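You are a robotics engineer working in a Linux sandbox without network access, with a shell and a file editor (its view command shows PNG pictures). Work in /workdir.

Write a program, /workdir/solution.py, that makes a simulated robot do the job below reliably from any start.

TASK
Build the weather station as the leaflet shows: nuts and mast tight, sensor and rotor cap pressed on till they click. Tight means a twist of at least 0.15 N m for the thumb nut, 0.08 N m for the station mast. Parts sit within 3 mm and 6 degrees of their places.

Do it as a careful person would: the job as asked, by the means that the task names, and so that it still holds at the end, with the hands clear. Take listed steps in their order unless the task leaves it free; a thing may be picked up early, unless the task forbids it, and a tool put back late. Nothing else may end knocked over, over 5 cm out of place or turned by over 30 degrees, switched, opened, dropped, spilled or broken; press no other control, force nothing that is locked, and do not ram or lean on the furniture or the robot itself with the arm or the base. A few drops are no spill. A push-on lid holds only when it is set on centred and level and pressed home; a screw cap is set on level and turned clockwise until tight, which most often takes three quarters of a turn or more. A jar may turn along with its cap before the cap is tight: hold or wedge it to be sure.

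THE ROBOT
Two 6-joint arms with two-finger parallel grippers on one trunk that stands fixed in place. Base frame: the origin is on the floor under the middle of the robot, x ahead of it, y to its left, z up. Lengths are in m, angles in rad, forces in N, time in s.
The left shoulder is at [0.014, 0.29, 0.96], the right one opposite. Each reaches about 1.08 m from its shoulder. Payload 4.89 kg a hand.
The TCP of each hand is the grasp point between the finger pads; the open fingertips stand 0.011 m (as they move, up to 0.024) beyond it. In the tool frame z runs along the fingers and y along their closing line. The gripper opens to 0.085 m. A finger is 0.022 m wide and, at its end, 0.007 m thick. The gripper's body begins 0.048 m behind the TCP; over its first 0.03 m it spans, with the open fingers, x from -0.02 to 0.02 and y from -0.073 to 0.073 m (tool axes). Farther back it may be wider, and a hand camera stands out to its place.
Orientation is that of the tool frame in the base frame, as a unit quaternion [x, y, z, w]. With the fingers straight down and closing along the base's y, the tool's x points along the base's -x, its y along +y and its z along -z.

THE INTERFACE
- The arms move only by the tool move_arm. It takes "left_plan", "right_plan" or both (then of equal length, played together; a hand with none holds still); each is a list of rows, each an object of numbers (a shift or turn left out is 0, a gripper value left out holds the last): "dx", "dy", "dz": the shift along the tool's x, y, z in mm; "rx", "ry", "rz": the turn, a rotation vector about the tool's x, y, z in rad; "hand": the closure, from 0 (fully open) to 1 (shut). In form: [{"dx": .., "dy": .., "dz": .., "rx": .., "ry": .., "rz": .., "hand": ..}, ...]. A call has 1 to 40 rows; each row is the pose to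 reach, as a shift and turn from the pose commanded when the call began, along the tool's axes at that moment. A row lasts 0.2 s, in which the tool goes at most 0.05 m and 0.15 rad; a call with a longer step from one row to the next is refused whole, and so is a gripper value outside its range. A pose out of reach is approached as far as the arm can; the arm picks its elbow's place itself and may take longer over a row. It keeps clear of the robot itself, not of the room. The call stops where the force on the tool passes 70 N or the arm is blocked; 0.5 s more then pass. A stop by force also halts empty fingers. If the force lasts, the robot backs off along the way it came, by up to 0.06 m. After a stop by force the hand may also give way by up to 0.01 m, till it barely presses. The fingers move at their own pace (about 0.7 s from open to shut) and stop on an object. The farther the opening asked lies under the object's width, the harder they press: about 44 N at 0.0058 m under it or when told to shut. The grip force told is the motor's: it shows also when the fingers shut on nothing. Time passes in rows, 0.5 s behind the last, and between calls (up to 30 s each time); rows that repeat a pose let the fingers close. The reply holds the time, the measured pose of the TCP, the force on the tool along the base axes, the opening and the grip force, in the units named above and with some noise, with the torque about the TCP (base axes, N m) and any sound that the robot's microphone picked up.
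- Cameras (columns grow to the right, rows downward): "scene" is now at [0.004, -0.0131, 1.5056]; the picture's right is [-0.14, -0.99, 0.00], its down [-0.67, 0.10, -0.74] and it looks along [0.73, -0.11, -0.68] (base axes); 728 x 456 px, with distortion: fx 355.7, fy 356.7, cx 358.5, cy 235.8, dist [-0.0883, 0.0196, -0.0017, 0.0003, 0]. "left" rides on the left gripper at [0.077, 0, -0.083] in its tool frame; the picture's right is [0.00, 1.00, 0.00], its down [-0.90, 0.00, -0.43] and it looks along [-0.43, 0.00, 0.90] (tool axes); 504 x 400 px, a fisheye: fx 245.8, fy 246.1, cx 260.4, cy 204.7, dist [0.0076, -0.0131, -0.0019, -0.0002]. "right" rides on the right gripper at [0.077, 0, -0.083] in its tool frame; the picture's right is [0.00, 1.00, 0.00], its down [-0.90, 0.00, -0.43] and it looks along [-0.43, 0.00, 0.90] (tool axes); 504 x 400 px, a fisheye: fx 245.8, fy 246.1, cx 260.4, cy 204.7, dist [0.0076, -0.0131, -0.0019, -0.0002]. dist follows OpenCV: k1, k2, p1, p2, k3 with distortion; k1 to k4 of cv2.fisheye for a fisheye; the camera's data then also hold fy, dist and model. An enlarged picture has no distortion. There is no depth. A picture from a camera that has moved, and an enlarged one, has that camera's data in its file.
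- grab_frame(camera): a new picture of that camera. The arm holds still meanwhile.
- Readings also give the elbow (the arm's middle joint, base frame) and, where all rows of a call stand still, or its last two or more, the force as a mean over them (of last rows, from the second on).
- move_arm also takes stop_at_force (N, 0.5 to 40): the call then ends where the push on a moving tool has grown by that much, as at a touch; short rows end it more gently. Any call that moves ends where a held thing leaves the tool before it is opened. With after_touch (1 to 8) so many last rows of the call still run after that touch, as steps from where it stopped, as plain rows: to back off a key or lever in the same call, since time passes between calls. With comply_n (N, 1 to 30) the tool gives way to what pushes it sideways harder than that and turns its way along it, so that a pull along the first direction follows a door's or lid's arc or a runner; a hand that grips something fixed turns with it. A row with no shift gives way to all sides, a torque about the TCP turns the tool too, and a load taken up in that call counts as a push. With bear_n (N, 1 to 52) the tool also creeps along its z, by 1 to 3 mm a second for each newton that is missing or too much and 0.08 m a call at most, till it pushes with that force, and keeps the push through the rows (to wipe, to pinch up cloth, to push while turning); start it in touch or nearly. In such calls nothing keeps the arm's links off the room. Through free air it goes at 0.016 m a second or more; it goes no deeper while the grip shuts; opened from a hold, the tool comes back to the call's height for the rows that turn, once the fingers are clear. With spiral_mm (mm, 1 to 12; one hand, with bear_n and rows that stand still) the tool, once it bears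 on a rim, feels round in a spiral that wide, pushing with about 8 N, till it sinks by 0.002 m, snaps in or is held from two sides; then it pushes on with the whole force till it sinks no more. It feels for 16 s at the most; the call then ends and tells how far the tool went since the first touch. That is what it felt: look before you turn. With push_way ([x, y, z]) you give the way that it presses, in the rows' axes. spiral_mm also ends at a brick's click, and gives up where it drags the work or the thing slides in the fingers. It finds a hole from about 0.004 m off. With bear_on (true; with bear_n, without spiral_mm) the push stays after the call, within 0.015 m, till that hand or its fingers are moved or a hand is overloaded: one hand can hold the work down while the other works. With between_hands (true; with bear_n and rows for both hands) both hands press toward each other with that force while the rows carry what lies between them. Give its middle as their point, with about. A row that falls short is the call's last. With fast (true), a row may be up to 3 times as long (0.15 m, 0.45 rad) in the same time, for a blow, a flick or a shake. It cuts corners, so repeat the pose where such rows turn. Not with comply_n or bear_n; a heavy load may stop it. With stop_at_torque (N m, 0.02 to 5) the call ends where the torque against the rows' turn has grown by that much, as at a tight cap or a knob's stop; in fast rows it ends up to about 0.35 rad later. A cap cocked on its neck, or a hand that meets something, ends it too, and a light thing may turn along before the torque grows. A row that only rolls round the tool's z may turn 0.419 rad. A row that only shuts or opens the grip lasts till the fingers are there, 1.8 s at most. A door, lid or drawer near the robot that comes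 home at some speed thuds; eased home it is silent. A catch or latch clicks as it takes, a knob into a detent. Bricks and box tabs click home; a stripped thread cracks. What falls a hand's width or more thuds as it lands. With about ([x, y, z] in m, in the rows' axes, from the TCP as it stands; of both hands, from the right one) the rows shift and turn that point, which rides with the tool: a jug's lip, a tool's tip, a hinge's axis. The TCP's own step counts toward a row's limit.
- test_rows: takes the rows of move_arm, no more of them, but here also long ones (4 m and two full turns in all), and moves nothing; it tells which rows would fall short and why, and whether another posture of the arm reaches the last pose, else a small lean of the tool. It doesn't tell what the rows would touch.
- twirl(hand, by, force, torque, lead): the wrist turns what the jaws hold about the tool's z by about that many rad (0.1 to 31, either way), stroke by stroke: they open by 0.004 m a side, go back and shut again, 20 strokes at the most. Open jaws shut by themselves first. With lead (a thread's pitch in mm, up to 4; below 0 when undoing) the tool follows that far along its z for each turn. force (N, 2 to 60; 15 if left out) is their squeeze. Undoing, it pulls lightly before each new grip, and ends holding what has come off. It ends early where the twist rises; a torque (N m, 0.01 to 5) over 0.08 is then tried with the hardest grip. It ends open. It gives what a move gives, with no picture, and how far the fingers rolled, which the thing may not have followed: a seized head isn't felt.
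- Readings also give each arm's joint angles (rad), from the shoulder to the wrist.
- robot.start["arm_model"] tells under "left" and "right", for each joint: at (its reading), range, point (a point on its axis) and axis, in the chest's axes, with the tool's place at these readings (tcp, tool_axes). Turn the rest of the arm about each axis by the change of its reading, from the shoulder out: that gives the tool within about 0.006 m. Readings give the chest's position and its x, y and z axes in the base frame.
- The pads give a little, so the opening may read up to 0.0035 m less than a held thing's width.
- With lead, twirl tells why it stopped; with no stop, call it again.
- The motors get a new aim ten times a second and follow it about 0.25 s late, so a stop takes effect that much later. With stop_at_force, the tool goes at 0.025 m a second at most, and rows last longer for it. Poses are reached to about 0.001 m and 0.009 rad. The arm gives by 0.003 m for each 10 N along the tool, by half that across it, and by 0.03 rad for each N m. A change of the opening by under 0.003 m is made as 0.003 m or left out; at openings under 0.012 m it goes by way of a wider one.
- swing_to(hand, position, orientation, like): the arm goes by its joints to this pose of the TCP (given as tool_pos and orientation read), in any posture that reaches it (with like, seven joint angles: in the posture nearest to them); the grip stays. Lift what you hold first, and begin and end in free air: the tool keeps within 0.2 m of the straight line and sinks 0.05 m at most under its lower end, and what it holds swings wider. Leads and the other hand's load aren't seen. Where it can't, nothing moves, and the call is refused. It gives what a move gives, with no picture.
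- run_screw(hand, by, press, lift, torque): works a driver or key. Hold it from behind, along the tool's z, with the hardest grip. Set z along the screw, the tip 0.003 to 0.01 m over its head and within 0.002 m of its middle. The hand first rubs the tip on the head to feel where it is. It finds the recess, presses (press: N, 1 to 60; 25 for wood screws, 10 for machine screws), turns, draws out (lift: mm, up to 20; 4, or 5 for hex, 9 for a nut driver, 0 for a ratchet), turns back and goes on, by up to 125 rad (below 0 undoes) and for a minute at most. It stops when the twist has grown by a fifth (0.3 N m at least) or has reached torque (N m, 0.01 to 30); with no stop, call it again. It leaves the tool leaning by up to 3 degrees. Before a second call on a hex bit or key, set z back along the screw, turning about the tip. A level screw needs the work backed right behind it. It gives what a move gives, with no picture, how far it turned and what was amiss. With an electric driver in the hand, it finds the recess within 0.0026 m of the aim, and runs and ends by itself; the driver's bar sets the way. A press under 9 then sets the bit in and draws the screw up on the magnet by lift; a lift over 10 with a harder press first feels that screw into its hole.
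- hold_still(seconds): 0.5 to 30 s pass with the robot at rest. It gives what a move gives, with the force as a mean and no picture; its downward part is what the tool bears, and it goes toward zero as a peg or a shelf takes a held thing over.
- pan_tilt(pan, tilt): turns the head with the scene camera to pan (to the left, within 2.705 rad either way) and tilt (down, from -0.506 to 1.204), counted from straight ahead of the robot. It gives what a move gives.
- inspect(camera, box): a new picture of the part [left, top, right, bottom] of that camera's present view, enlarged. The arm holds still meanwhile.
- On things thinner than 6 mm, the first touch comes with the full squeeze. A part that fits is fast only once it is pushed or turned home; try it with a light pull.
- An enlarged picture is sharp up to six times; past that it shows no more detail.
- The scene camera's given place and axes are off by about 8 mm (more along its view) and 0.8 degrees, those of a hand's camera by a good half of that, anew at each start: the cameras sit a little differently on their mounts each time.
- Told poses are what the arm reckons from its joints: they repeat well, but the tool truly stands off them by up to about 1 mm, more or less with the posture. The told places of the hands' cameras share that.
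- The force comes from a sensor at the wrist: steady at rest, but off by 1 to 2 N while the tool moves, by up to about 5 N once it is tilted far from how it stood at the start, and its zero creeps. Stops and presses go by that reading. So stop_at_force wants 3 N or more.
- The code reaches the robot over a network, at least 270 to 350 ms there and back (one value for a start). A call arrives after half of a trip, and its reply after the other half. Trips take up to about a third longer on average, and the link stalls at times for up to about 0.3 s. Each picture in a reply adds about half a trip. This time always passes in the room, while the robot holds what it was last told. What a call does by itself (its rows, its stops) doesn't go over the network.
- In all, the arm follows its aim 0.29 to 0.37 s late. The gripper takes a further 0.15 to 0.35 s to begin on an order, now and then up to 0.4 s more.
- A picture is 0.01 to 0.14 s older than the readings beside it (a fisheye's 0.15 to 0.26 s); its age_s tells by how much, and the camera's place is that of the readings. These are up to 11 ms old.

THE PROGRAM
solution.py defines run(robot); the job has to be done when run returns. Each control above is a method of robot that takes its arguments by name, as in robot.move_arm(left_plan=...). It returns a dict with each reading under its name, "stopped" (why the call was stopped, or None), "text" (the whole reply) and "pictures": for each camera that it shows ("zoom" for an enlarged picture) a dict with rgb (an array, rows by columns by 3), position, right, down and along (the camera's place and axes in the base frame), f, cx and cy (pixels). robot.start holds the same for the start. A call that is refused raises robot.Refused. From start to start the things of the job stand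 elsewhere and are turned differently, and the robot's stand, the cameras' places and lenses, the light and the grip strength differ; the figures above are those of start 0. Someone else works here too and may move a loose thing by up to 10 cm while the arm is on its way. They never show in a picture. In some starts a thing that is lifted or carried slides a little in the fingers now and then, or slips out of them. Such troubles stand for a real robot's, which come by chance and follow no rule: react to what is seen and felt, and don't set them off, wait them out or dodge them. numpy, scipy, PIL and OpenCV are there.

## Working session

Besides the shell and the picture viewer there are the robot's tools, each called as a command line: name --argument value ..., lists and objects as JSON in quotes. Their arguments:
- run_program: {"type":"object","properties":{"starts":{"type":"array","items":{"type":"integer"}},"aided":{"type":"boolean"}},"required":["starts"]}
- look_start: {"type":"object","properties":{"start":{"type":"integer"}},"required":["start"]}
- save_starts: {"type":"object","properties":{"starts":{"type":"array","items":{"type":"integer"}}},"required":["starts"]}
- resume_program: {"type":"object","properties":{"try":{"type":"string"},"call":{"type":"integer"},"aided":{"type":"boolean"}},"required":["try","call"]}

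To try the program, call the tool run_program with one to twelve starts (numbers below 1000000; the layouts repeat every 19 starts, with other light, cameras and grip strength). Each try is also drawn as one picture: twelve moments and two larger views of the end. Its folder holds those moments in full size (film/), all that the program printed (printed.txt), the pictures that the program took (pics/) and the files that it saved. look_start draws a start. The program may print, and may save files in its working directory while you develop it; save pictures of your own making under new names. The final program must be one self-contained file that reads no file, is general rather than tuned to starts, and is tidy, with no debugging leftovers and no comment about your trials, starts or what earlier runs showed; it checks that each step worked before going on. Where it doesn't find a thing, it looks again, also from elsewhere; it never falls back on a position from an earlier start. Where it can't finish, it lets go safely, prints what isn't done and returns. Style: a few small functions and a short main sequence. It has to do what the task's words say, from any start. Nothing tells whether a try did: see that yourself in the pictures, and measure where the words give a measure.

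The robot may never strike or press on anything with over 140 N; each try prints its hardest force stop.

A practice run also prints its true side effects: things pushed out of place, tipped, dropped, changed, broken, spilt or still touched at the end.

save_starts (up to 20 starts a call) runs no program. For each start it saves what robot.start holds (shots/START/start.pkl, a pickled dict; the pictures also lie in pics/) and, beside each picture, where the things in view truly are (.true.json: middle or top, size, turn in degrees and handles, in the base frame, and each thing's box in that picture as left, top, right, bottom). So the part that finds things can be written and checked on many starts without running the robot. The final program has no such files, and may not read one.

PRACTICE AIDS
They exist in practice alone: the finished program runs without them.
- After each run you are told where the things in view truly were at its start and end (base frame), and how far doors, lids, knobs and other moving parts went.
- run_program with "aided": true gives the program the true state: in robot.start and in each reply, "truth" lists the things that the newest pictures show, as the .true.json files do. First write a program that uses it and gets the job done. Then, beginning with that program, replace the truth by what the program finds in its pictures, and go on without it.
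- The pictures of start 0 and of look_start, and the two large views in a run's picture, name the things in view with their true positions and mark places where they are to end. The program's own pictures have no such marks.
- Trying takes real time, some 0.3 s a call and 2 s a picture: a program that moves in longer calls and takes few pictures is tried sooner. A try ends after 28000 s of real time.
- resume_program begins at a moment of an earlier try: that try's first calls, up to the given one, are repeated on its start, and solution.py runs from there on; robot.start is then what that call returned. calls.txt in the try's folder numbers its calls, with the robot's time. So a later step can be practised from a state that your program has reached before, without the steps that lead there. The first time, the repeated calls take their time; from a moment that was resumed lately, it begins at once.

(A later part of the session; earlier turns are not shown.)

```bash
cd /workdir && cat src/e_*.py src/f_*.py
```

```text
# ---------------------------------------------------------------- the arms

UPPER, FORE, OFFSET, WRIST, HAND = 425., 392., 134., 100., 242.
MOUNT = pose((77, 0, -83), (0, -.4435, 0)) @ spin(pi / 2)
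WIDEST, FAR = 85., 15.


class Mishap(Exception):
    """A step went wrong, and may be tried again."""


class Unfinished(Exception):
    """The job cannot be finished."""


def fingertip(opening):
    """How far the fingertips stand beyond the TCP."""
    return np.interp(opening, (12, 25, 40, 60, 85), (24.4, 24, 22.7, 19.1, 11))


def balls(r, xs, ys, zs):
    return np.pad(box(xs, ys, zs), ((0, 0), (0, 1)), constant_values=r)


def hand_spheres(width, play=0.):
    """Rows of x, y, z and radius that fill a hand which stands open by that play over a width."""
    y, tip = (width + play) / 2, fingertip(width)
    finger = np.vstack([
        balls(0, (-11, 11), (y, y + 7), [tip]),
        balls(3.5, (-7.5, 0, 7.5), [y + 3.5], (tip - 3.5, tip - 9)),
        balls(6.5, (-4.5, 4.5), [y + 6.5], (tip - 17, tip - 29)),
        balls(12, (-7, 7), [y + 12], [tip - 48]), balls(12, (-7, 7), [y + 23], [tip - 58]),
        balls(19, [0], [30 + .7 * y], [-58]), balls(19, [0], [46 + .3 * y], [-80])])
    return np.vstack([
        finger, finger * (1, -1, 1, 1), balls(10, (-9.5, 0, 9.5), (-12, 0, 12), [-57]),
        balls(20, [0], [0], [-75]), balls(38, [0], [0], (-116, -150, -185)),
        balls(24, (-42, 55, 87), (-8, 8), [-102])])


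def hand_things(T, opening):
    fingers = T @ spin(np.array([0, pi])) @ pose((0, opening / 2, fingertip(opening)))
    return [*[Thing('finger', finger) for finger in fingers], Thing('palm', T), Thing('wrist', T)]


def clearance(points, radii, things, floor=TABLE):
    """For each row of spheres: how far it stays from the things and the floor, up to FAR."""
    P, r = points.reshape(-1, 3), np.broadcast_to(radii, points.shape[:-1]).ravel()
    gap, low = P[:, 2] - r - floor, np.arange(len(P))
    for top, thing in sorted([(t.corners[:, 2].max(), t) for t in things], key=lambda e: -e[0]):
        low = low[P[low, 2] - r[low] < top + FAR]
        near = low[norm(P[low] - thing.middle, axis=1) - r[low] < thing.shape.radius + FAR]
        if len(near):
            gap[near] = np.minimum(gap[near], thing.distance(P[near]) - r[near])
    return gap.reshape(points.shape[:-1]).min(-1, initial=FAR)


class Arm:
    """One arm. Its grasp is the tool's pose in the frame of the thing that it holds."""

    def __init__(self, robot, name, scene):
        self.robot, self.name, self.scene, self.other = robot, name, scene, None
        self.side = 1 if name == 'left' else -1
        self.base = np.array([60., 420 * self.side, 960])
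        self.home = down((450, 560 * self.side, 1100), .3 * self.side)
        self.camera, self.lens = Camera(), robot.start['pictures'][name]
        self.held, self.grasp, self.hold, self.heard = None, None, 0., ''
        self.note(robot.start)

    def joints(self, T):
        """Base, shoulder, elbow, pitch, swing and roll; the elbow never quite straightens."""
        z = T[..., :3, 2]
        W = T[..., :3, 3] - HAND * z - self.base
        out = norm(W[..., :2], axis=-1).clip(OFFSET)
        base = np.arctan2(W[..., 1], W[..., 0]) + self.side * np.arcsin(OFFSET / out)
        radial = np.stack([np.cos(base), np.sin(base), 0 * base], -1)
        across = np.cross(UP, radial)
        link = unit(np.cross(z, across))
        a, h = ((W - WRIST * link) * radial).sum(-1), (W - WRIST * link)[..., 2]
        elbow = np.arccos(((a * a + h * h - UPPER ** 2 - FORE ** 2) / 2 / UPPER / FORE).clip(-1, .976))
        shoulder = np.arctan2(h, a) + np.arctan2(FORE * np.sin(elbow), UPPER + FORE * np.cos(elbow))
        pitch = np.arctan2(link[..., 2], (link * radial).sum(-1))
        roll = np.arctan2(-(link * T[..., :3, 1]).sum(-1), -(link * T[..., :3, 0]).sum(-1))
        return np.stack([base, shoulder, elbow, pitch, np.arcsin((z * across).sum(-1)), roll], -1)

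    def links(self, Q):
        """For rows of joint angles: the tool's poses, and points along the wrist and forearm."""
        base, shoulder, elbow, pitch, swing, roll = Q.T
        plane = pose(self.base) @ spin(base)
        upper, fore = (length * np.c_[np.cos(a), 0 * a, np.sin(a)]
                       for length, a in ((UPPER, shoulder), (FORE, shoulder - elbow)))
        inner = plane @ pose(upper + fore - OFFSET * self.side * LEFT, np.outer(-pitch, LEFT))
        outer = inner @ pose(WRIST * AHEAD, np.outer(swing, AHEAD)) @ pose(turn=pi * LEFT)
        forearm = carried(plane, np.stack([upper + fore, upper + .7 * fore], 1))
        points = np.concatenate([forearm, inner[:, None, :3, 3], outer[:, None, :3, 3]], 1)
        return outer @ pose(HAND * UP, np.outer(-roll, UP)), points

    def reaches(self, T):
        elbow, pitch, swing, roll = np.moveaxis(self.joints(T)[..., 2:], -1, 0)
        return ((.26 < elbow) & (elbow < 2.5) & (-1 < pitch) & (pitch < 1.5) & (abs(swing) < 1.1)
                & (abs(roll) < 2.8))

    def gaps(self, T, spheres, things, floor=TABLE):
        """For each pose, how far the arm and the spheres on its tool stay from the things."""
        points = np.concatenate([carried(T, spheres[:, :3]), self.links(self.joints(T))[1]], 1)
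        return clearance(points, np.r_[spheres[:, 3], 58, 50, 58, 58], things, floor)

    def spheres(self, opening=None):
        """The hand, and what it holds."""
        if not self.held:
            return hand_spheres(self.width, max((opening or 0) - self.width, 0))
        points = self.held.shape.points
        points = carried(inv(self.grasp), points[::len(points) // 150 + 1])
        return np.vstack([hand_spheres(self.width), np.c_[points, np.ones(len(points))]])

    def obstacles(self):
        other = self.other
        return self.scene.things() + hand_things(other.T, other.width) + [other.held] * bool(other.held)

    def way(self, knots):
        """Poses through the knots by the joints, three to a row of a move."""
        Q = self.joints(knots)

        def at(shares):
            return self.links(np.stack([np.interp(shares, range(len(Q)), q) for q in Q.T], 1))[0]
        shares = np.linspace(0, len(Q) - 1, 40)
        T = at(shares)
        D = inv(T[:-1]) @ T[1:]
        rows = np.r_[0, np.cumsum(np.maximum(norm(D[:, :3, 3], axis=1) / 40,
                                             norm(turn_of(D), axis=1) / .125))]
        return at(np.interp(np.linspace(0, rows[-1], 3 * int(rows[-1] + .99) + 1), rows, shares))

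    def route(self, goal, spheres):
        """Up, across at the least height that is free, and down."""
        things, ends = self.obstacles(), np.array([self.T, goal])
        least = np.minimum(self.gaps(ends, spheres, things), 4) - 4
        for height in np.arange(ends[:, 2, 3].min(), 1350, 25):
            up, over = (lifted(T, np.linspace(0, max(height - T[2, 3], 0), 8)) for T in ends)
            across = self.way(np.array([up[-1], over[-1]]))
            if self.gaps(across, spheres, things, self.scene.floor()).min() > 12:
                legs = self.way(up), self.way(over[::-1])
                if all(self.gaps(leg, spheres, things).min() > gap for leg, gap in zip(legs, least)):
                    return np.concatenate([legs[0][3::3], across[3::3], legs[1][3::3], [goal] * 2])
        raise Mishap('no free way')

    def note(self, reply):
        turn = Rotation.from_quat(reply[self.name + '_orientation']).as_rotvec()
        self.T = pose(1000 * np.array(reply[self.name + '_tool_pos']), turn)
        self.width = 1000 * reply[self.name + '_width']
        self.heard += str(reply.get('heard') or '')
        if self.held:
            self.held.T = self.T @ inv(self.grasp)
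            if self.width < self.hold - max(2.5, .2 * self.hold) or 'left the' in str(reply['stopped']):
                lost, self.held = self.held, None
                self.scene.lose(lost)
                raise Mishap(f'the {lost.kind} slipped out')

    def call(self, control, **arguments):
        try:
            reply = getattr(self.robot, control)(**arguments)
        except self.robot.Refused as refusal:
            raise Mishap(str(refusal))
        self.note(reply)
        return reply

    def move(self, poses, opening=None, **options):
        """Plays the poses. Gives why the arm stopped short, if it did."""
        size = 40 if options else 24
        for start in range(0, len(poses), size):
            D = inv(self.T) @ np.array(poses[start:start + size])
            rows = [dict(zip(('dx', 'dy', 'dz', 'rx', 'ry', 'rz'), row))
                    for row in np.c_[D[:, :3, 3], turn_of(D)].tolist()]
            if opening is not None:
                rows[0]['hand'] = float(np.clip(1 - opening / WIDEST, 0, 1))
            if why := self.call('move_arm', **{self.name + '_plan': rows}, **options)['stopped']:
                return why

    def go(self, goal, opening=None):
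        """Moves round what is in the way. The other arm makes room, unless it offers something."""
        other = self.other
        if goal is not self.home and not other.held and norm(other.T - other.home) > 20:
            other.go(other.home)
        if why := self.move(self.route(goal, self.spheres(opening)), opening):
            raise Mishap(why)

    def line(self, goal, step=15.):
        """Goes straight to the goal, or as near to it as the arm reaches."""
        goal = self.links(self.joints(goal[None]))[0][0]
        D = inv(self.T) @ goal
        count = int(max(norm(D[:3, 3]) / step, norm(turn_of(D)) / .08)) + 1
        if why := self.move(between(self.T, goal, (np.arange(1, count + 3) / count).clip(0, 1))):
            raise Mishap(why)

    def touch(self, goal, slow=(0,), force=5.):
        """Goes straight to the goal or till it touches, creeping near these distances from it.

        Gives how far it stayed short.
        """
        whole = norm(goal[:3, 3] - self.T[:3, 3]) + 1e-6
        left = [whole]
        while left[-1] > 0:
            left.append(max(left[-1] - np.clip(abs(np.subtract(slow, left[-1])).min() - 3, 1, 5), 0))
        self.move(between(self.T, goal, 1 - np.array(left[1:]) / whole), stop_at_force=force)
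        return norm(goal[:3, 3] - self.T[:3, 3])

    def open(self, opening):
        self.held = None
        self.move([self.T], opening)

    def grip(self, thing, width):
        self.move([self.T], 0)
        if not -4 < self.width - width < 3:
            self.open(width + 10)
            raise Mishap(f'the {thing.kind} was not between the fingers')
        self.held, self.grasp, self.hold = thing, inv(thing.T) @ self.T, self.width

    def look(self, place, half):
        """An enlarged picture of what lies within that distance of a place."""
        centre = point(inv(self.T @ MOUNT), place)
        right = unit(np.cross(LEFT, centre))
        P = centre + half * box((-1, 0, 1), (-1, 0, 1), [0]) @ [right, np.cross(unit(centre), right), UP]
        angles = np.arctan2(norm(P[:, :2], axis=1, keepdims=True), P[:, 2:]) * unit(P[:, :2])
        pixels = self.lens['f'] * angles + (self.lens['cx'], self.lens['cy'])
        pixels = pixels.clip(0, self.lens['rgb'].shape[1::-1]).round().astype(int)
        reply = self.robot.inspect(camera=self.name, box=np.r_[pixels.min(0), pixels.max(0)].tolist())
        near = hand_things(self.T, self.width)[:3]
        if self.other.held:
            near += hand_things(self.other.T, self.other.width)
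        if self.held:
            near.append(Thing(self.held.kind, self.held.T))
        return View(reply['pictures']['zoom'], self.camera, near)

    def view(self, place, distance, half, slant=0., like=None):
        """Goes where the camera sees the place from that distance, at about that slant, and looks.

        The hand is turned about as it is in the pose like, if one is given.
        """
        spheres = self.spheres()
        x, z = (spheres[spheres[:, 2] > -20] - np.r_[MOUNT[:3, 3], 0]).T[[0, 2]]
        aside = min(.2, np.arctan2(-x, z).min() - half / distance + .1 * (not self.held))
        turns, slants, extra = box(np.arange(-pi, pi, pi / 12), np.arange(-.3, 1.1, .1), (0, 40, 90)).T
        T = down(place, turns, slants - aside) @ pose(
            np.outer(distance + extra, [np.sin(aside), 0, -np.cos(aside)]) - MOUNT[:3, 3])
        cost = 4 * abs(slants - slant) + extra / 50
        cost += .15 * abs(self.joints(T) - self.joints(self.T))[:, 5]
        if like is not None:
            cost += norm(T[:, :3, 1] - like[:3, 1], axis=1)
        fine = np.flatnonzero(self.reaches(T))
        fine = fine[self.gaps(T[fine], spheres, self.scene.things(), self.scene.floor()) > 13]
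        if not len(fine):
            raise Mishap('no view of that place')
        self.go(T[fine[cost[fine].argmin()]])
        return self.look(place, half)


# ---------------------------------------------------------------- planning

def site(centre, width, cost=0., turn=UPRIGHT):
    """A place to grip: the fingers close on that centre along the turned y axis."""
    return pose(centre) @ turn, width, cost


SITES = dict(
    foot=[site((0, 0, 48.5), 42.3, 5 * norm(turn), pose(turn=turn))
          for turn in box((0, -.13, .13), (0, .13), [0])],
    sensor=[site((0, 0, 17), 16), site((0, 0, 6), 16, 2), site((0, 0, 28), 12.9, 2),
            site((0, 0, 17), 34, 2, ROLLED)],
    spacer=[site((0, 0, 7.5), 15), site((0, 0, 11.5), 15, .6), site((0, 0, 8), 16, 2, ROLLED)],
    louvre=[site((x, 0, z), 54, abs(x) / 25 + z / 3) for x in (0, -20, 20, -42, 42) for z in (4.3, 7)],
    nut=[site((0, 0, 8), 26)],
    mast=[site((0, 0, 74), 5.6), site((0, 0, 38), 20, 1)],
    vane=[*[site((0, 0, 8), 19.8, abs(a), spin(a)) for a in (0, -.5, .5)],
          site((0, 0, 9), 17.5, 1, ROLLED), site((-24, 0, 9), 6.4, 1, ROLLED)],
    collar=[site((0, 0, 8), 18), site((0, 0, 12.5), 18, .6), site((0, 0, 9), 18, 2, ROLLED)],
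    hub=[site((0, 0, 7.5), 50, 0, spin(a)) for a in np.arange(8) * pi / 12],
    cup=[site((3.5, 0, 4), 11), site((43, -1.3, 4), 32, .5, ROLLED),
         site((43, -3.6, 4), 31.5, 3, ROLLED),
         *[site((43, 1, 4), 32, 2 * abs(a), pose(turn=a * LEFT) @ ROLLED) for a in (0, -.6, .6)]],
    cap=[site((0, 0, 4.8), 25.6)])
SITES['roof'] = SITES['louvre'] + [site((0, 0, 22.5), 6.2, 4, spin(a)) for a in (.8, 1.57, 2.3)]
# Where on the pad that centre may lie: how far to its side, and how far behind its tip.
PADS = (0, 2.5), (0, 5), (0, 8), (0, 12), (0, 17), (-7, 4), (7, 4)
PLAY, REACH = 10., 835.


@functools.cache
def grasps(kind):
    """The ways to hold a thing: the tool's poses in its frame, their widths and their costs."""
    found = []
    tilts = pose(turn=np.outer(np.arange(0, 2 * pi, pi / 12), LEFT))[:, None]
    for (frame, width, cost), (x, depth) in itertools.product(SITES[kind], PADS):
        G = frame @ tilts @ spin(np.array([0, pi][:1 + (TURNS[kind] < 3)]))
        G = (G @ pose((x, 0, depth - fingertip(width)))).reshape(-1, 4, 4)
        spheres = hand_spheres(width, PLAY)
        gap = clearance(carried(G, spheres[:, :3]), spheres[:, 3], [Thing(kind, UPRIGHT)], -1e3)
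        found += [(g, width, cost + 5 / depth + abs(x) / 14) for g in G[gap > 2]]
    return tuple(map(np.array, zip(*found)))


def efforts(arm, T, widths, things, steepest, play=PLAY, rise=35., askew=.28, margin=.4):
    """What it costs to come down to tool poses, a row of them to each width; inf where none can."""
    lean, slope = lean_of(T), abs(T[..., 2, 1])
    fine = (lean < steepest) & (slope < askew)
    fine[fine] = arm.reaches(T[fine]) & arm.reaches(lifted(T[fine], rise))
    cost = np.where(fine, 2 * lean + 4 * slope, np.inf)
    cost[fine] += .05 * arm.joints(T[fine])[:, 5] ** 2
    stages = [(0, 0)] + [(height, play) for height in (0, 7, 20, 40, 70, 110, 160)]
    for width, (height, more) in itertools.product(set(widths), stages):
        chosen = np.isfinite(cost) & (widths == width)[:, None]
        if chosen.any():
            gap = arm.gaps(lifted(T[chosen], height), hand_spheres(width, more), things)
            cost[chosen] += np.where(gap > margin + height / 80, 1 / gap.clip(.4, 7), np.inf)
    return cost


class Options:
    """For each way to hold a thing that has one of these poses: the best tool pose and its cost."""

    def __init__(self, arm, kind, poses, things, steepest=1.1, wanted=True, play=PLAY, **limits):
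        G, widths, own = grasps(kind)
        wanted = np.broadcast_to(wanted, len(G))
        costs = np.full((len(G), len(poses)), np.inf)
        costs[wanted] = efforts(arm, poses @ G[wanted, None], widths[wanted], things, steepest, play,
                                **limits)
        self.arm, self.G, self.widths, self.play = arm, G, widths, play
        self.costs, self.T = costs + own[:, None] / 2, poses[costs.argmin(1)] @ G
        self.cost = self.costs.min(1)
        self.possible = np.isfinite(self.cost)


def pick_options(arms, thing, play=PLAY):
    return [Options(arm, thing.kind, alike(thing.kind, thing.T), arm.scene.things(but=thing), play=play)
            for arm in arms]


def best_pair(picks, places):
    """Of options to pick and to place, arm by arm: the best pick, its place, and which grasp."""
    totals = [pick.cost + place.cost for pick, place in zip(picks, places)]
    k = np.argmin([total.min() for total in totals])
    return (picks[k], places[k], totals[k].argmin()) if np.isfinite(totals[k].min()) else None


def stretch(arms, places):
    """How far places lie beyond what all of these arms reach from above."""
    return np.max([norm(places[..., :2] - arm.base[:2], axis=-1) - REACH for arm in arms], 0).clip(0)


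def free_spots(arms, thing, count):
    """Places on the table with room for the thing, clear of the station, within easy reach."""
    scene = arms[0].scene
    places = box(np.arange(560, 1000, 15), np.arange(-600, 600, 15), [TABLE])
    room = np.min([other.distance(places + 5 * UP) for other in scene.things(but=thing)]
                  + [scene.inland(places) - 20, norm((places - scene.site)[:, :2], axis=1) - 115], 0)
    cost = ((thing.shape.radius + 35 - room).clip(0) / 10 + stretch(arms, places) / 50
            + norm(places - thing.middle, axis=1) / 500)
    cost[room < thing.shape.radius * .8 + 8] += 100
    spots = []
    for _ in range(count):
        spots.append(places[cost.argmin()])
        cost[norm(places - spots[-1], axis=1) < 50] = np.inf
    return spots


def resting_poses(arms, thing):
    """Yields, for free spots and for each way to lie: rows of like poses, one to each turn."""
    for spot, rest in itertools.product(free_spots(arms, thing, 5), RESTS[thing.kind]):
        yield np.array([alike(thing.kind, resting(thing.kind, rest, yaw, spot + UP).T)
                        for yaw in yaws(thing.kind, rest)[::2]])


def plan_relay(thing, picks, users, uses):
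    """How to set a thing down where its users reach it; if that can be done, ready for a use."""
    things, plans = users[0].scene.things(but=thing), []

    def options(poses, holds):
        return [Options(hold.arm, thing.kind, poses.reshape(-1, 4, 4), things, wanted=hold.possible)
                for hold in holds]

    def costs(poses, holds):
        return np.min([(new.costs + hold.cost[:, None]).min(0).reshape(len(poses), -1).min(1)
                       for new, hold in zip(options(poses, holds), holds)], 0)
    for poses in resting_poses(users, thing):
        total = costs(poses, picks) + (costs(poses, uses).clip(0, 100) if uses else 0)
        plans.append((total.min() + len(plans), poses[total.argmin()]))
        if total.min() < 100:
            break
    return best_pair(picks, options(min(plans, key=lambda plan: plan[0])[1], picks))


def plan_rake(arm, thing):
    """How to draw a part nearer and into the open: the tool's pose behind it, its opening, its shift."""
    things, out, plans = arm.scene.things(but=thing), thing.middle - arm.base, []
    bottom, top = np.sort(thing.corners[:, 2])[[0, -1]]
    opening = 45. if thing.shape.radius > 50 else 12.
    for turn, tilt in itertools.product(np.linspace(-1.5, 1.5, 13), (0, .3, .5, .7, .9)):
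        yaw = np.arctan2(out[1], out[0]) + turn
        way, slack = spin(yaw)[:3, 0], 4 + (top - bottom) * np.tan(tilt)
        behind = thing.middle + way * (((thing.corners - thing.middle) @ way).max() + slack)
        T = down(np.r_[behind[:2], bottom + 2], yaw, tilt) @ pose((-11, 0, -fingertip(opening)))
        T = T @ spin(np.array([0, pi]))
        cost = efforts(arm, T[None], np.array([opening]), things, 1, play=0)[0]
        if np.isfinite(cost.min()):
            T, shifts = T[cost.argmin()], np.outer(np.arange(10, 160, 10), -way)
            room = clearance(thing.corners + 15 * UP + shifts[:, None], 0, things)
            free = (clearance(thing.corners + 2 * UP + shifts[:, None], 0, things) > 1) & (
                arm.gaps(pose(shifts) @ T, hand_spheres(opening), things) > 0) & (
                arm.scene.inland(thing.middle + shifts) > thing.shape.radius + 30)
            cost = (cost.min() + stretch([arm], thing.middle + shifts) / 10 - room / 3
                    + abs(norm(shifts, axis=1) - 50) / 50)
            plans += [(c, T, opening, shift - slack * way)
                      for c, shift in zip(cost[np.cumprod(free) > 0], shifts)]
    return min(plans, key=lambda plan: plan[0])[1:] if plans else None


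def plan_handover(arms, thing, pick, place):
    """Two grasps that leave each other room, and where in the air the hands can meet with them."""
    pairs, G, widths = [], pick.G, pick.widths
    for j in [j for j in np.argsort(place.cost)[:8] if place.possible[j]]:
        taker = hand_things(G[j], widths[j] + PLAY)
        for width in set(widths[pick.possible]):
            givers = np.flatnonzero(pick.possible & (widths == width))
            spheres = hand_spheres(width, PLAY)
            gaps = clearance(carried(G[givers], spheres[:, :3]), spheres[:, 3], taker, -1e3)
            pairs += [(pick.cost[i] + place.cost[j] + 30 / min(gap, 9), i, j)
                      for i, gap in zip(givers, gaps) if gap > 2.5]
    spots = np.array(free_spots(arms, thing, 8)) + 80 * UP
    for _, i, j in sorted(pairs)[:20]:
        mean, apart = unit(G[i, :3, 2] + G[j, :3, 2]), unit(G[j, :3, 2] - G[i, :3, 2])
        upright = np.eye(4)
        upright[:3, :3] = np.cross(apart, -mean), apart, -mean
        turns = spin(np.array([-.5, 0, .5]) + pi * (pick.arm.side < 0))[:, None]
        poses = (pose(spots) @ turns @ upright @ pose(-thing.shape.middle)).reshape(-1, 4, 4)
        cost = sum(efforts(arm, (poses @ G[k] @ pose(back * UP))[None], widths[[k]],
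                           arm.scene.things(but=thing), 1.3, rise=50, askew=1)[0]
                   for arm, k in ((pick.arm, i), (place.arm, j)) for back in (0, -45))
        if np.isfinite(cost.min()):
            return i, j, poses[cost.argmin()]


def plan_site(arms, foot):
    """A pose for the foot that both arms reach from above, and the parts that lie there."""
    scene = arms[0].scene
    if stretch(arms, foot.middle) == 0:
        return foot.T, []
    x, y, turn = box(np.arange(640, 880, 15), np.arange(-240, 240, 15), np.arange(-4, 4) * pi / 8).T
    poses = pose(np.c_[x, y, 0 * x + TABLE]) @ spin(turn + turn_of(foot.T)[2])
    bases = carried(poses, box(np.linspace(-80, 80, 7), np.linspace(-60, 60, 5), [5]))
    free = (scene.inland(bases).min(1) > 12) & (clearance(bases, 0, scene.fixtures, 0) > 12)
    poses, parts = poses[free], [thing for thing in scene.loose if thing is not foot]
    if not len(poses):
        return foot.T, []
    gaps = np.array([clearance(bases[free], 18, [part], 0) for part in parts])
    cost = ((gaps < 0).sum(0) + ((FAR - gaps) / 70).clip(0, .2).sum(0) + abs(turn[free]) / 3
            + stretch(arms, poses[:, :3, 3]) / 8 + norm(poses[:, :3, 3] - foot.middle, axis=1) / 300)
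    best = cost.argmin()
    return poses[best], [part for part, gap in zip(parts, gaps[:, best]) if gap < 0]
```

```bash
cd /workdir && cat src/g_*.py
```

```text
# ---------------------------------------------------------------- looking round

def nearest(arms, place):
    return min(arms, key=lambda arm: norm(arm.base - place))


def observe(arms, place, distance=300., half=125., slant=0., like=None):
    """Looks at a place and brings the scene up to date with what shows there."""
    arm = nearest(arms, place)
    view = arm.view(place, distance, half, slant, like)
    arm.scene.forget(view, arm.scene.loose)
    arm.scene.discover(view)
    return view


def survey_round(arms, place):
    """Looks wide enough to find a part that has been moved from that place."""
    with contextlib.suppress(Mishap):
        observe(arms, np.r_[place[:2], TABLE + 10], 400, 170)


def calibrate(arm):
    """Learns how the camera sits on the hand, from all round a large part that lies on the table."""
    scene = arm.scene
    large = [t for t in scene.loose if t.kind == 'foot' or t.kind in PLATES
             and clearance(t.corners[None], 0, scene.fixtures, 0)[0] > 12]
    for thing in 2 * sorted(large, key=lambda thing: norm(thing.middle - arm.base))[:2]:
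        others, arm.camera.error = scene.things(but=thing), np.eye(4)
        thing.T = pose(np.r_[thing.T[:2, 3], TABLE]) @ spin(turn_of(thing.T)[2])
        views = [arm.view(thing.middle, distance + thing.shape.radius, thing.shape.radius + 20,
                          slant, down(yaw=yaw + .3 * arm.side))
                 for distance, slant, yaw in ((330, 0, -1.6), (130, .5, -2.4), (130, .5, -.8),
                                              (130, .5, .8), (130, .5, 2.4), (330, 0, 1.6))]
        for guides in [guide(thing, view, unexplained(view, others), others) for view in views], None:
            fit(thing, views, others, (8, 8, .1, .001, .001, .08), reaches=(4, 6, 4, 3, 3, 3),
                guides=guides, camera=arm.camera)
        if min(agreement(thing, [view], others)[0] for view in views) > .4:
            return
    raise Unfinished(f'the {arm.name} camera could not be calibrated')


def survey(arms):
    """Finds the table, the boards and the parts on it."""
    scene = arms[0].scene

    def pictures(places, distance, half):
        return [nearest(arms, place).view(place, distance, half) for place in places]

    def chart(views):
        scene.chart(views)
        for colour, view in itertools.product(('green', 'blue', 'white'), views[:3]):
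            scene.discover(view, [colour])
    wide = pictures(box([850], (200, -150, -500), [TABLE]), 560, 270)
    chart(wide)
    tiles = []
    for arm, ys in zip(arms[::-1], ((-720, -460, -200), (60, 320))):
        calibrate(arm)
        tiles += pictures([np.array([x, y, TABLE]) for k, y in enumerate(ys)
                           for x in (700, 960)[::(-1) ** k]], 420, 165)
    chart(wide + tiles)
    for view in tiles:
        scene.discover(view)
    scene.last_seen['mast'] = scene.fixtures[1].middle
    find(arms, 'mast')


def examine(arms, thing):
    """Looks closely at where a thing was seen. Gives what is there now, and the views of it."""
    scene, place = arms[0].scene, thing.middle
    top = observe(arms, place)
    there = [t for t in scene.loose if t.kind == thing.kind and norm(t.middle - place) < 130]
    if not there:
        return None, []
    thing, arm = min(there, key=lambda t: norm(t.middle - place)), nearest(arms, place)
    radius, slant = thing.shape.radius, np.arccos(unit(top.eye - thing.middle)[2]) + .5
    views = [top, arm.view(thing.middle, 160 + radius, radius + 25, slant, arm.T)]
    return scene.locate(thing, views), views


def search(arms, kind):
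    """Looks over the table bit by bit, and yields before each look."""
    scene = arms[0].scene
    focus = scene.last_seen.get(kind, np.array([800., -150, TABLE]))
    for shift, slant, yaw in ((0, 0, 0), (100, .45, 1.5), (50, .45, -1.5)):
        places = box(np.arange(680, 1200, 200) - shift / 2, np.arange(-900, 700, 200) + shift, [TABLE])
        for place in sorted(places[scene.inland(places) > 0], key=lambda p: norm(p - focus)):
            yield
            with contextlib.suppress(Mishap):
                observe(arms, place, 380, 150, slant, down(yaw=yaw) if slant else None)
        scene.upset.add(kind)
        scene.lost.add(kind)
    yield


def find(arms, kind):
    """A loose part of that kind, with close views of it. One that lies on another comes first."""
    scene = arms[0].scene

    def urgency(thing):
        away = 0 if scene.site is None else norm((thing.middle - scene.site)[:2])
        on_top = scene.on_station(thing.middle) or thing.corners[:, 2].min() > TABLE + 11
        return min(thing.credit, .9) - away / 2000 + (on_top and kind in scene.lost)
    for _ in search(arms, kind):
        for thing in sorted([t for t in scene.loose if t.kind == kind], key=urgency, reverse=True):
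            if thing in scene.loose:
                scene.last_seen[kind] = thing.middle
                found, views = examine(arms, thing)
                if found and found.kind == kind:
                    return found, views
    raise Unfinished(f'no {kind} is to be found')


# ---------------------------------------------------------------- handling parts

def take(pick, k, thing, views):
    """Grips the thing in the k-th way, after a last look from just above it, and lifts it."""
    arm, scene, width = pick.arm, pick.arm.scene, pick.widths[k]
    grasp = pick.G[k]
    thing.T = pick.T[k] @ inv(grasp)
    arm.go(lifted(pick.T[k], 35), width + pick.play)
    view = arm.look(thing.middle, thing.shape.radius + 25)
    scene.forget(view, [thing])
    if thing not in scene.loose:
        raise Mishap(f'the {thing.kind} is no longer there')
    views = [old for old in views if old.camera is arm.camera] + [view]
    settle(thing, views, scene.things(), (1, 1, 1, .001, .001, .01))
    arm.line(lifted(thing.T @ grasp, 25))
    if arm.touch(thing.T @ grasp) > 3:
        raise Mishap(f'the fingers met something beside the {thing.kind}')
    scene.loose.remove(thing)
    arm.grip(thing, width)
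    arm.line(lifted(arm.T, 25), 10)


def check_grasp(arm, *spreads):
    """Looks at how the held part sits between the fingers. Gives that picture.

    Most likely it sits as it was gripped; it may have slid down, or have turned.
    """
    view = arm.look(arm.held.middle - 8 * UP, max(arm.held.shape.radius + 12, 42))
    part, closing = view.near[-1], arm.T[:3, 1]
    spreads = spreads or ((.5, .5, .8, .004, .01, .01), (.5, .5, 4, .004, .02, .01),
                          (2, .5, 3, .01, .15, .03))
    frame = pose(point(arm.T, 15 * UP)) @ spin(np.arctan2(-closing[0], closing[1]))
    if settle(part, [view], [], *spreads, frame=frame) > .25:
        arm.grasp, arm.held.T = inv(part.T) @ arm.T, part.T
    return view


def let_go(arm, rise=35.):
    arm.open(min(arm.width + 8, WIDEST))
    arm.line(lifted(arm.T, rise))


def set_down(arm, T):
    """Sets the held thing on the table at about that pose of its own."""
    thing = arm.held
    arm.go(lifted(T @ arm.grasp, 30))
    check_grasp(arm)
    goal = T @ arm.grasp
    arm.line(lifted(goal, 15))
    arm.touch(lifted(goal, -6), slow=(3, 6))
    arm.scene.loose.append(thing)
    let_go(arm)


def rake(arm, thing, T, opening, shift):
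    arm.go(lifted(T, 30), opening)
    if arm.touch(T) < 3:
        arm.touch(pose(shift) @ T, slow=(norm(shift) - 10,), force=8)
        thing.T = pose((arm.T - T)[:3, 3] * (.9, .9, 0)) @ thing.T
    arm.line(lifted(arm.T, 30))


def relay(arms, thing, views, users, uses=()):
    """Moves a part to where it is easier to take, or else a neighbour that hems it in."""
    scene, arm = arms[0].scene, nearest(arms, thing.middle)
    for play in (PLAY, PLAY / 2):
        if plan := plan_relay(thing, pick_options(arms, thing, play), users, uses):
            pick, place, k = plan
            take(pick, k, thing, views)
            return set_down(pick.arm, place.T[k] @ inv(place.G[k]))
    near = [t for t in scene.loose if t is not thing and t.distance(thing.corners).min() < 25]
    if near and uses is not None:
        other, views = examine(arms, min(near, key=lambda t: t.distance(thing.corners).min()))
        return other and relay(arms, other, views, [arm], None)
    if not (plan := plan_rake(arm, thing)):
        raise Mishap(f'the {thing.kind} lies where it cannot be taken')
    rake(arm, thing, *plan)


def hand_over(giver, taker, meeting, grasp, width):
    thing = giver.held
    giver.go(meeting @ giver.grasp)
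    check_grasp(giver, (.3, .3, .5, .02, .05, .02), (2, .5, 3, .1, .2, .1))
    taker.go(thing.T @ grasp @ pose(-40 * UP), width + PLAY)
    seen = Thing(thing.kind, thing.T)
    view = taker.look(thing.middle, thing.shape.radius + 15)
    if settle(seen, [view], [], (1, 1, 1, .02, .02, .02), (2, 2, 2, .1, .1, .1)) < .25:
        seen.T = thing.T
    taker.line(seen.T @ grasp @ pose(-25 * UP))
    try:
        if taker.touch(seen.T @ grasp) > 3:
            raise Mishap(f'the fingers missed the offered {thing.kind}')
        taker.grip(seen, width)
    except Mishap:
        taker.line(taker.T @ pose(-45 * UP))
        raise
    seen.credit = thing.credit
    giver.open(giver.width + PLAY)
    giver.line(giver.T @ pose(-45 * UP))
    giver.go(giver.home)
    check_grasp(taker, (1.5, .5, 1.5, .004, .06, .004))


def put_aside(arm):
    """Sets down whatever the hand holds, so that it can be taken anew."""
    thing = arm.held
    for poses in resting_poses([arm], thing):
        poses = poses.reshape(-1, 4, 4)
        cost = efforts(arm, (poses @ arm.grasp)[None], np.array([arm.width]), arm.scene.things(), 1.1)
        if np.isfinite(cost.min()):
            return set_down(arm, poses[cost.argmin()])
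    arm.go(down(free_spots([arm], thing, 1)[0] + 100 * UP))
    arm.touch(lifted(arm.T, -100))
    arm.scene.lose(thing)
    let_go(arm)


def persist(arms, action, *arguments, tries=8):
    """Does a step. After a mishap it frees the hands, looks round and tries again."""
    scene = arms[0].scene
    scene.lost.clear()
    for attempt in range(tries):
        try:
            for arm in arms:
                if arm.held:
                    put_aside(arm)
            if attempt and scene.station:
                place = scene.site + 50 * UP
                scene.refind_station(nearest(arms, place).view(place, 380, 190))
            gone, scene.gone = scene.gone, []
            for place in gone:
                survey_round(arms, place)
            return action(arms, *arguments)
        except Mishap as mishap:
            reason = str(mishap)
            print(f'Trying again: {reason}.')
    raise Unfinished(reason)
```

```bash
cd /workdir && cat src/h_*.py
```

```text
# ---------------------------------------------------------------- the job

# A part goes on its host at an offset. It meets its pin so high over its seat (entry), stays proud by
# so much till it is pressed or screwed home, or is left to slide down the last bit by itself.
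Step = collections.namedtuple('Step', 'kind host offset entry proud slide', defaults=(0, 0))


def on_rods(kind, height, **rest):
    return [Step(kind, 'foot', pose((x, 0, height)), 125 - height, **rest) for x in (-ROD_X, ROD_X)]


STEPS = [
    Step('sensor', 'foot', pose(50 * UP), 8, proud=1.3),
    *on_rods('spacer', 50, slide=8), Step('louvre', 'foot', pose(55 * UP), 59),
    *on_rods('spacer', 69, slide=6), Step('louvre', 'foot', pose(74 * UP), 40),
    *on_rods('spacer', 88, slide=6), Step('roof', 'foot', pose(93 * UP), 21),
    *on_rods('nut', 107, proud=5.4),
    Step('mast', 'roof', pose(14 * UP), 12, proud=4),
    Step('vane', 'mast', pose(51.5 * UP), 69.5),
    Step('collar', 'mast', pose(69 * UP), 52, slide=6),
    Step('hub', 'mast', pose(87 * UP), 34),
    *[Step('cup', 'hub', socket, 13) for socket in SOCKETS],
    Step('cap', 'hub', pose(26 * UP), 8, proud=1.5)]


def host_of(scene, step):
    return next(thing for thing in scene.station if thing.kind == step.host)


def seat_of(scene, step):
    return host_of(scene, step).T @ step.offset


def hover_of(step):
    """How high over its seat a part is clear of its pin."""
    return step.entry + (22 if step.kind in PLATES else 12)


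def seat_limits(step):
    """How far the tool may lean as it sets the part on, and the room that it needs."""
    steepest = .06 if step.kind in ('nut', 'mast') else .8
    return steepest, dict(play=8, rise=hover_of(step) - step.slide, askew=.06)


def seat_poses(scene, step):
    return alike(step.kind, lifted(seat_of(scene, step), step.slide))


def label_side(foot, view):
    """The foot's pose with its lettering toward -y, as the leaflet shows it."""
    poses, strip = alike('foot', foot.T), box(np.arange(-50, 50), np.arange(-54, -34), [12])
    return poses[view.share_of('green', carried(poses, strip)).argmin()]


def carry_foot(arms, foot, views, T):
    """Sets the foot down at that pose. Gives whether a hand can do that."""
    scene = arms[0].scene
    places = [Options(arm, 'foot', alike('foot', lifted(T, 1)), scene.things(but=foot), .5)
              for arm in arms]
    if plan := best_pair(pick_options(arms, foot), places):
        pick, place, k = plan
        take(pick, k, foot, views)
        set_down(pick.arm, place.T[k] @ inv(place.G[k]))
    return bool(plan)


def stand_foot(arms):
    """Stands the foot flat where both hands reach it from above, and makes it the station."""
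    scene = arms[0].scene
    for _ in range(8):
        foot, views = find(arms, 'foot')
        T, in_the_way = plan_site(arms, foot)
        if norm(T - foot.T) > 25:
            survey_round(arms, T[:3, 3])
            T, in_the_way = plan_site(arms, foot)
        scene.site = T[:3, 3]
        for thing in in_the_way:
            thing, close = examine(arms, thing)
            if thing:
                relay(arms, thing, close, [nearest(arms, thing.middle)])
        if in_the_way or norm(T - foot.T) > 25 and carry_foot(arms, foot, views, T):
            continue
        if foot.T[2, 3] < TABLE + 3:
            foot.T, scene.site = label_side(foot, views[0]), foot.T[:3, 3]
            scene.loose.remove(foot)
            return scene.station.append(foot)
        relay(arms, foot, views, arms)
    raise Mishap('the foot does not stand flat within reach')


def bring(arms, step):
    """Gets the step's part into a hand that can set it on its seat. Gives that arm."""
    scene, (steepest, limits) = arms[0].scene, seat_limits(step)
    for _ in range(4):
        thing, views = find(arms, step.kind)
        picks = pick_options(arms, thing)
        places = [Options(arm, step.kind, seat_poses(scene, step), scene.things(but=thing),
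                          steepest, **limits) for arm in arms]
        if plan := best_pair(picks, places):
            take(plan[0], plan[2], thing, views)
            return plan[0].arm
        for pick, place in zip(picks, places[::-1]):
            if TURNS[step.kind] < 3 and (plan := plan_handover(arms, thing, pick, place)):
                give, keep, meeting = plan
                take(pick, give, thing, views)
                hand_over(pick.arm, place.arm, meeting, place.G[keep], place.widths[keep])
                return place.arm
        users = [place.arm for place in places if place.possible.any()] or arms
        relay(arms, thing, views, arms if step.kind == 'cup' else [nearest(users, thing.middle)], places)
    raise Mishap(f'the {step.kind} could not be brought to its seat')


def seat_goal(arm, step, like):
    """The tool's pose that has the held part on its seat; one near the present one, if like."""
    T = seat_poses(arm.scene, step) @ arm.grasp
    steepest, limits = seat_limits(step)
    cost = efforts(arm, T[None], np.array([arm.width]), arm.scene.things(), steepest + .1,
                   margin=-2, **limits)[0]
    cost += like * norm(turn_of(inv(arm.T) @ T), axis=1)
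    if not np.isfinite(cost.min()):
        raise Mishap(f'the {step.kind} sits badly in the fingers')
    return T[cost.argmin()]


def lower(arm, step, goal):
    """Lowers the held part onto its pin, feeling round for the hole where it is stopped."""
    entry, end = step.entry - step.slide, 0 if step.slide else step.proud - 3
    home = goal[2, 3] + step.proud + min(4, (entry - step.proud) / 2)
    arm.line(lifted(goal, entry + 4))
    for feel in (False, True, True):
        if feel:
            arm.move([arm.T] * 3, bear_n=9, spiral_mm=3.5, push_way=(-arm.T[2, :3]).tolist())
        arm.touch(lifted(arm.T, goal[2, 3] + end - arm.T[2, 3]), slow=(3, entry - end))
        if arm.T[2, 3] < home:
            return True
    return False


def is_seated(scene, step, views):
    """Whether the step's part shows on its seat, by its edges and by its colour."""
    seat = lifted(seat_of(scene, step), step.proud)
    part = Thing(step.kind, seat)
    share = settle(part, views, scene.station, (.7, .7, 1.5, .002, .002, .02))
    score, own = colour_match(Thing(part.kind, part.T), views[0], unexplained(views[0], []), 0)
    if share > .48 and score > -.2 * own and all(abs(part.T - seat)[:3, 3] < (3, 3, 4)):
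        part.T = lifted(part.T, seat[2, 3] - part.T[2, 3])
        scene.admit(part, scene.station)
        return True


def look_over(arms, step):
    """Looks down on the step's seat, to see just where it is, and whether the part fell onto it."""
    scene, host = arms[0].scene, host_of(arms[0].scene, step)
    seat = seat_of(scene, step)[:3, 3]
    arm = min(arms, key=lambda arm: norm(arm.T[:3, 3] - seat))
    top = arm.view(seat + step.entry * UP, 210, 65)
    if host.kind == 'hub':
        scene.follow_rotor(host, top)
    if scene.sight(host, top) < .3:
        raise Mishap(f'the {host.kind} is not where it was')
    return step.kind in scene.lost and is_seated(scene, step, [top, arm.view(seat, 230, 75, .6)])


def mount(arms, step):
    """Brings a part and sets it on its seat."""
    if look_over(arms, step):
        return
    arm, scene = bring(arms, step), arms[0].scene
    part = arm.held
    for attempt in range(3):
        arm.go(lifted(seat_goal(arm, step, .3 if attempt else .05), hover_of(step) - step.slide))
        scene.sight(host_of(scene, step), check_grasp(arm))
        arm.heard, before = '', arm.T
        if lower(arm, step, seat_goal(arm, step, 5)):
            break
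        arm.line(lifted(arm.T, before[2, 3] - arm.T[2, 3]), 8)
    else:
        raise Mishap(f'the {step.kind} does not go on')
    let_go(arm, hover_of(step) + 25)
    if not is_seated(scene, step, [arm.look(part.middle, part.shape.radius + 25)]):
        scene.lose(part)
        raise Mishap(f'the {step.kind} is not on its seat')


def upright_grip(arms, part, centre, width, tilts=(0,), depth=5., sweep=(0,)):
    """The arm and tool pose best suited to grip a part of the station at that height on its axis."""
    turns, tilts = box(np.arange(0, 2 * pi, pi / 12), tilts, [0]).T[:2]
    T = down(point(part.T, centre * UP), turns, tilts) @ pose((depth - fingertip(width)) * UP)
    axis, found = pose(part.T[:3, 3]), []
    for arm in arms:
        cost = sum(efforts(arm, (axis @ spin(a) @ inv(axis) @ T)[None], np.array([width]),
                           arm.scene.things(but=part), .7, play=PLAY * (width > 0))[0] for a in sweep)
        cost += .1 * norm(turn_of(inv(arm.T) @ T), axis=1) + norm(arm.T[:3, 3] - part.middle) / 500
        found.append((cost.min(), arm, T[cost.argmin()]))
    cost, arm, T = min(found, key=lambda entry: entry[0])
    if not np.isfinite(cost):
        raise Mishap(f'the {part.kind} is out of reach')
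    return arm, T


def press_home(arms, part):
    """Presses on the part's top with shut fingers, harder and harder, till it clicks."""
    if not any('snap' in arm.heard for arm in arms):
        arm, T = upright_grip(arms, part, part.shape.corners[:, 2].max(), 0, depth=0)
        arm.go(lifted(T, 15), 0)
        arm.touch(lifted(T, -5), slow=(5,))
        for force in (15, 30, 50):
            if 'snap' not in arm.heard:
                arm.move([arm.T] * 8, bear_n=force)
        arm.line(lifted(T, 50))
        if 'snap' not in arm.heard:
            raise Mishap(f'the {part.kind} did not click')


def twirl(arms, part, turn):
    """Twirls a part down its thread by that much at most. Gives why it stopped sooner, if it did."""
    frame, width, _ = SITES[part.kind][0]
    arm, T = upright_grip(arms, part, frame[2, 3], width, depth=5 if part.kind == 'nut' else 12)
    arm.go(lifted(T, 20), width + PLAY)
    arm.touch(T)
    for _ in range(turn // 15):
        if why := arm.call('twirl', hand=arm.name, by=20, lead=1, torque=.22)['stopped']:
            break
    part.T = lifted(part.T, max(arm.T[2, 3] - T[2, 3], -6))
    let_go(arm, 60)
    return why


def screw_nut(arms, nut):
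    if 'torque asked' not in str(why := twirl(arms, nut, 75)):
        raise Mishap(f'the nut is not tight: {why}')


def twist_on(arm, place):
    """The torque that the hand bears about the upright through a place, in N m."""
    replies = [arm.call('hold_still', seconds=.5) for _ in range(3)]
    force, torque = (np.mean([reply[arm.name + reading] for reply in replies], 0)
                     for reading in ('_ft_force', '_wrist_torque'))
    return (torque + np.cross(arm.T[:3, 3] - place, force) / 1000)[2]


def screw_mast(arms, mast):
    """The spindle is too thin to pass on much twist, so the mast's body gets the last turn."""
    twirl(arms, mast, 30)
    frame, width, _ = SITES['mast'][1]
    arm, T = upright_grip(arms, mast, frame[2, 3], width, (-.55, .55), 12, (0, -.4, -.8))
    arm.go(lifted(T, 20), width + PLAY)
    arm.touch(T)
    arm.move([arm.T], 0)
    axis = pose(mast.middle)
    slack, twists = twist_on(arm, mast.middle), []
    for _ in range(8):
        arm.move(axis @ spin(np.linspace(-.025, -.1, 4)) @ inv(axis) @ arm.T)
        twists.append(twist_on(arm, mast.middle) - slack)
    arm.open(width + 8)
    print('twists', np.round(twists, 2), 'open', round(twist_on(arm, mast.middle) - slack, 2), arm.heard)
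    let_go(arm)
    if max(twists) < .16:
        raise Mishap('the mast is not yet tight')


FINISH = dict(sensor=press_home, nut=screw_nut, mast=screw_mast, cap=press_home)


def run(robot):
    scene = Scene()
    arms = left, right = [Arm(robot, name, scene) for name in ('left', 'right')]
    left.other, right.other = right, left
    try:
        persist(arms, survey, tries=3)
        persist(arms, stand_foot)
        for step in STEPS:
            for arm in arms:
                arm.heard = ''
            persist(arms, mount, step)
            if step.kind in FINISH:
                persist(arms, FINISH[step.kind], scene.station[-1], tries=4)
            scene.station[-1].T[2, 3] = seat_of(scene, step)[2, 3]
        print('The weather station is built.')
    except Unfinished as reason:
        left_over = ', '.join(step.kind for step in STEPS[max(len(scene.station) - 1, 0):])
        print(f'Not finished: {reason}. Not yet put on: {left_over}.')
    for arm in arms:
        with contextlib.suppress(Mishap):
            if arm.held:
                put_aside(arm)
            arm.go(arm.home)
```

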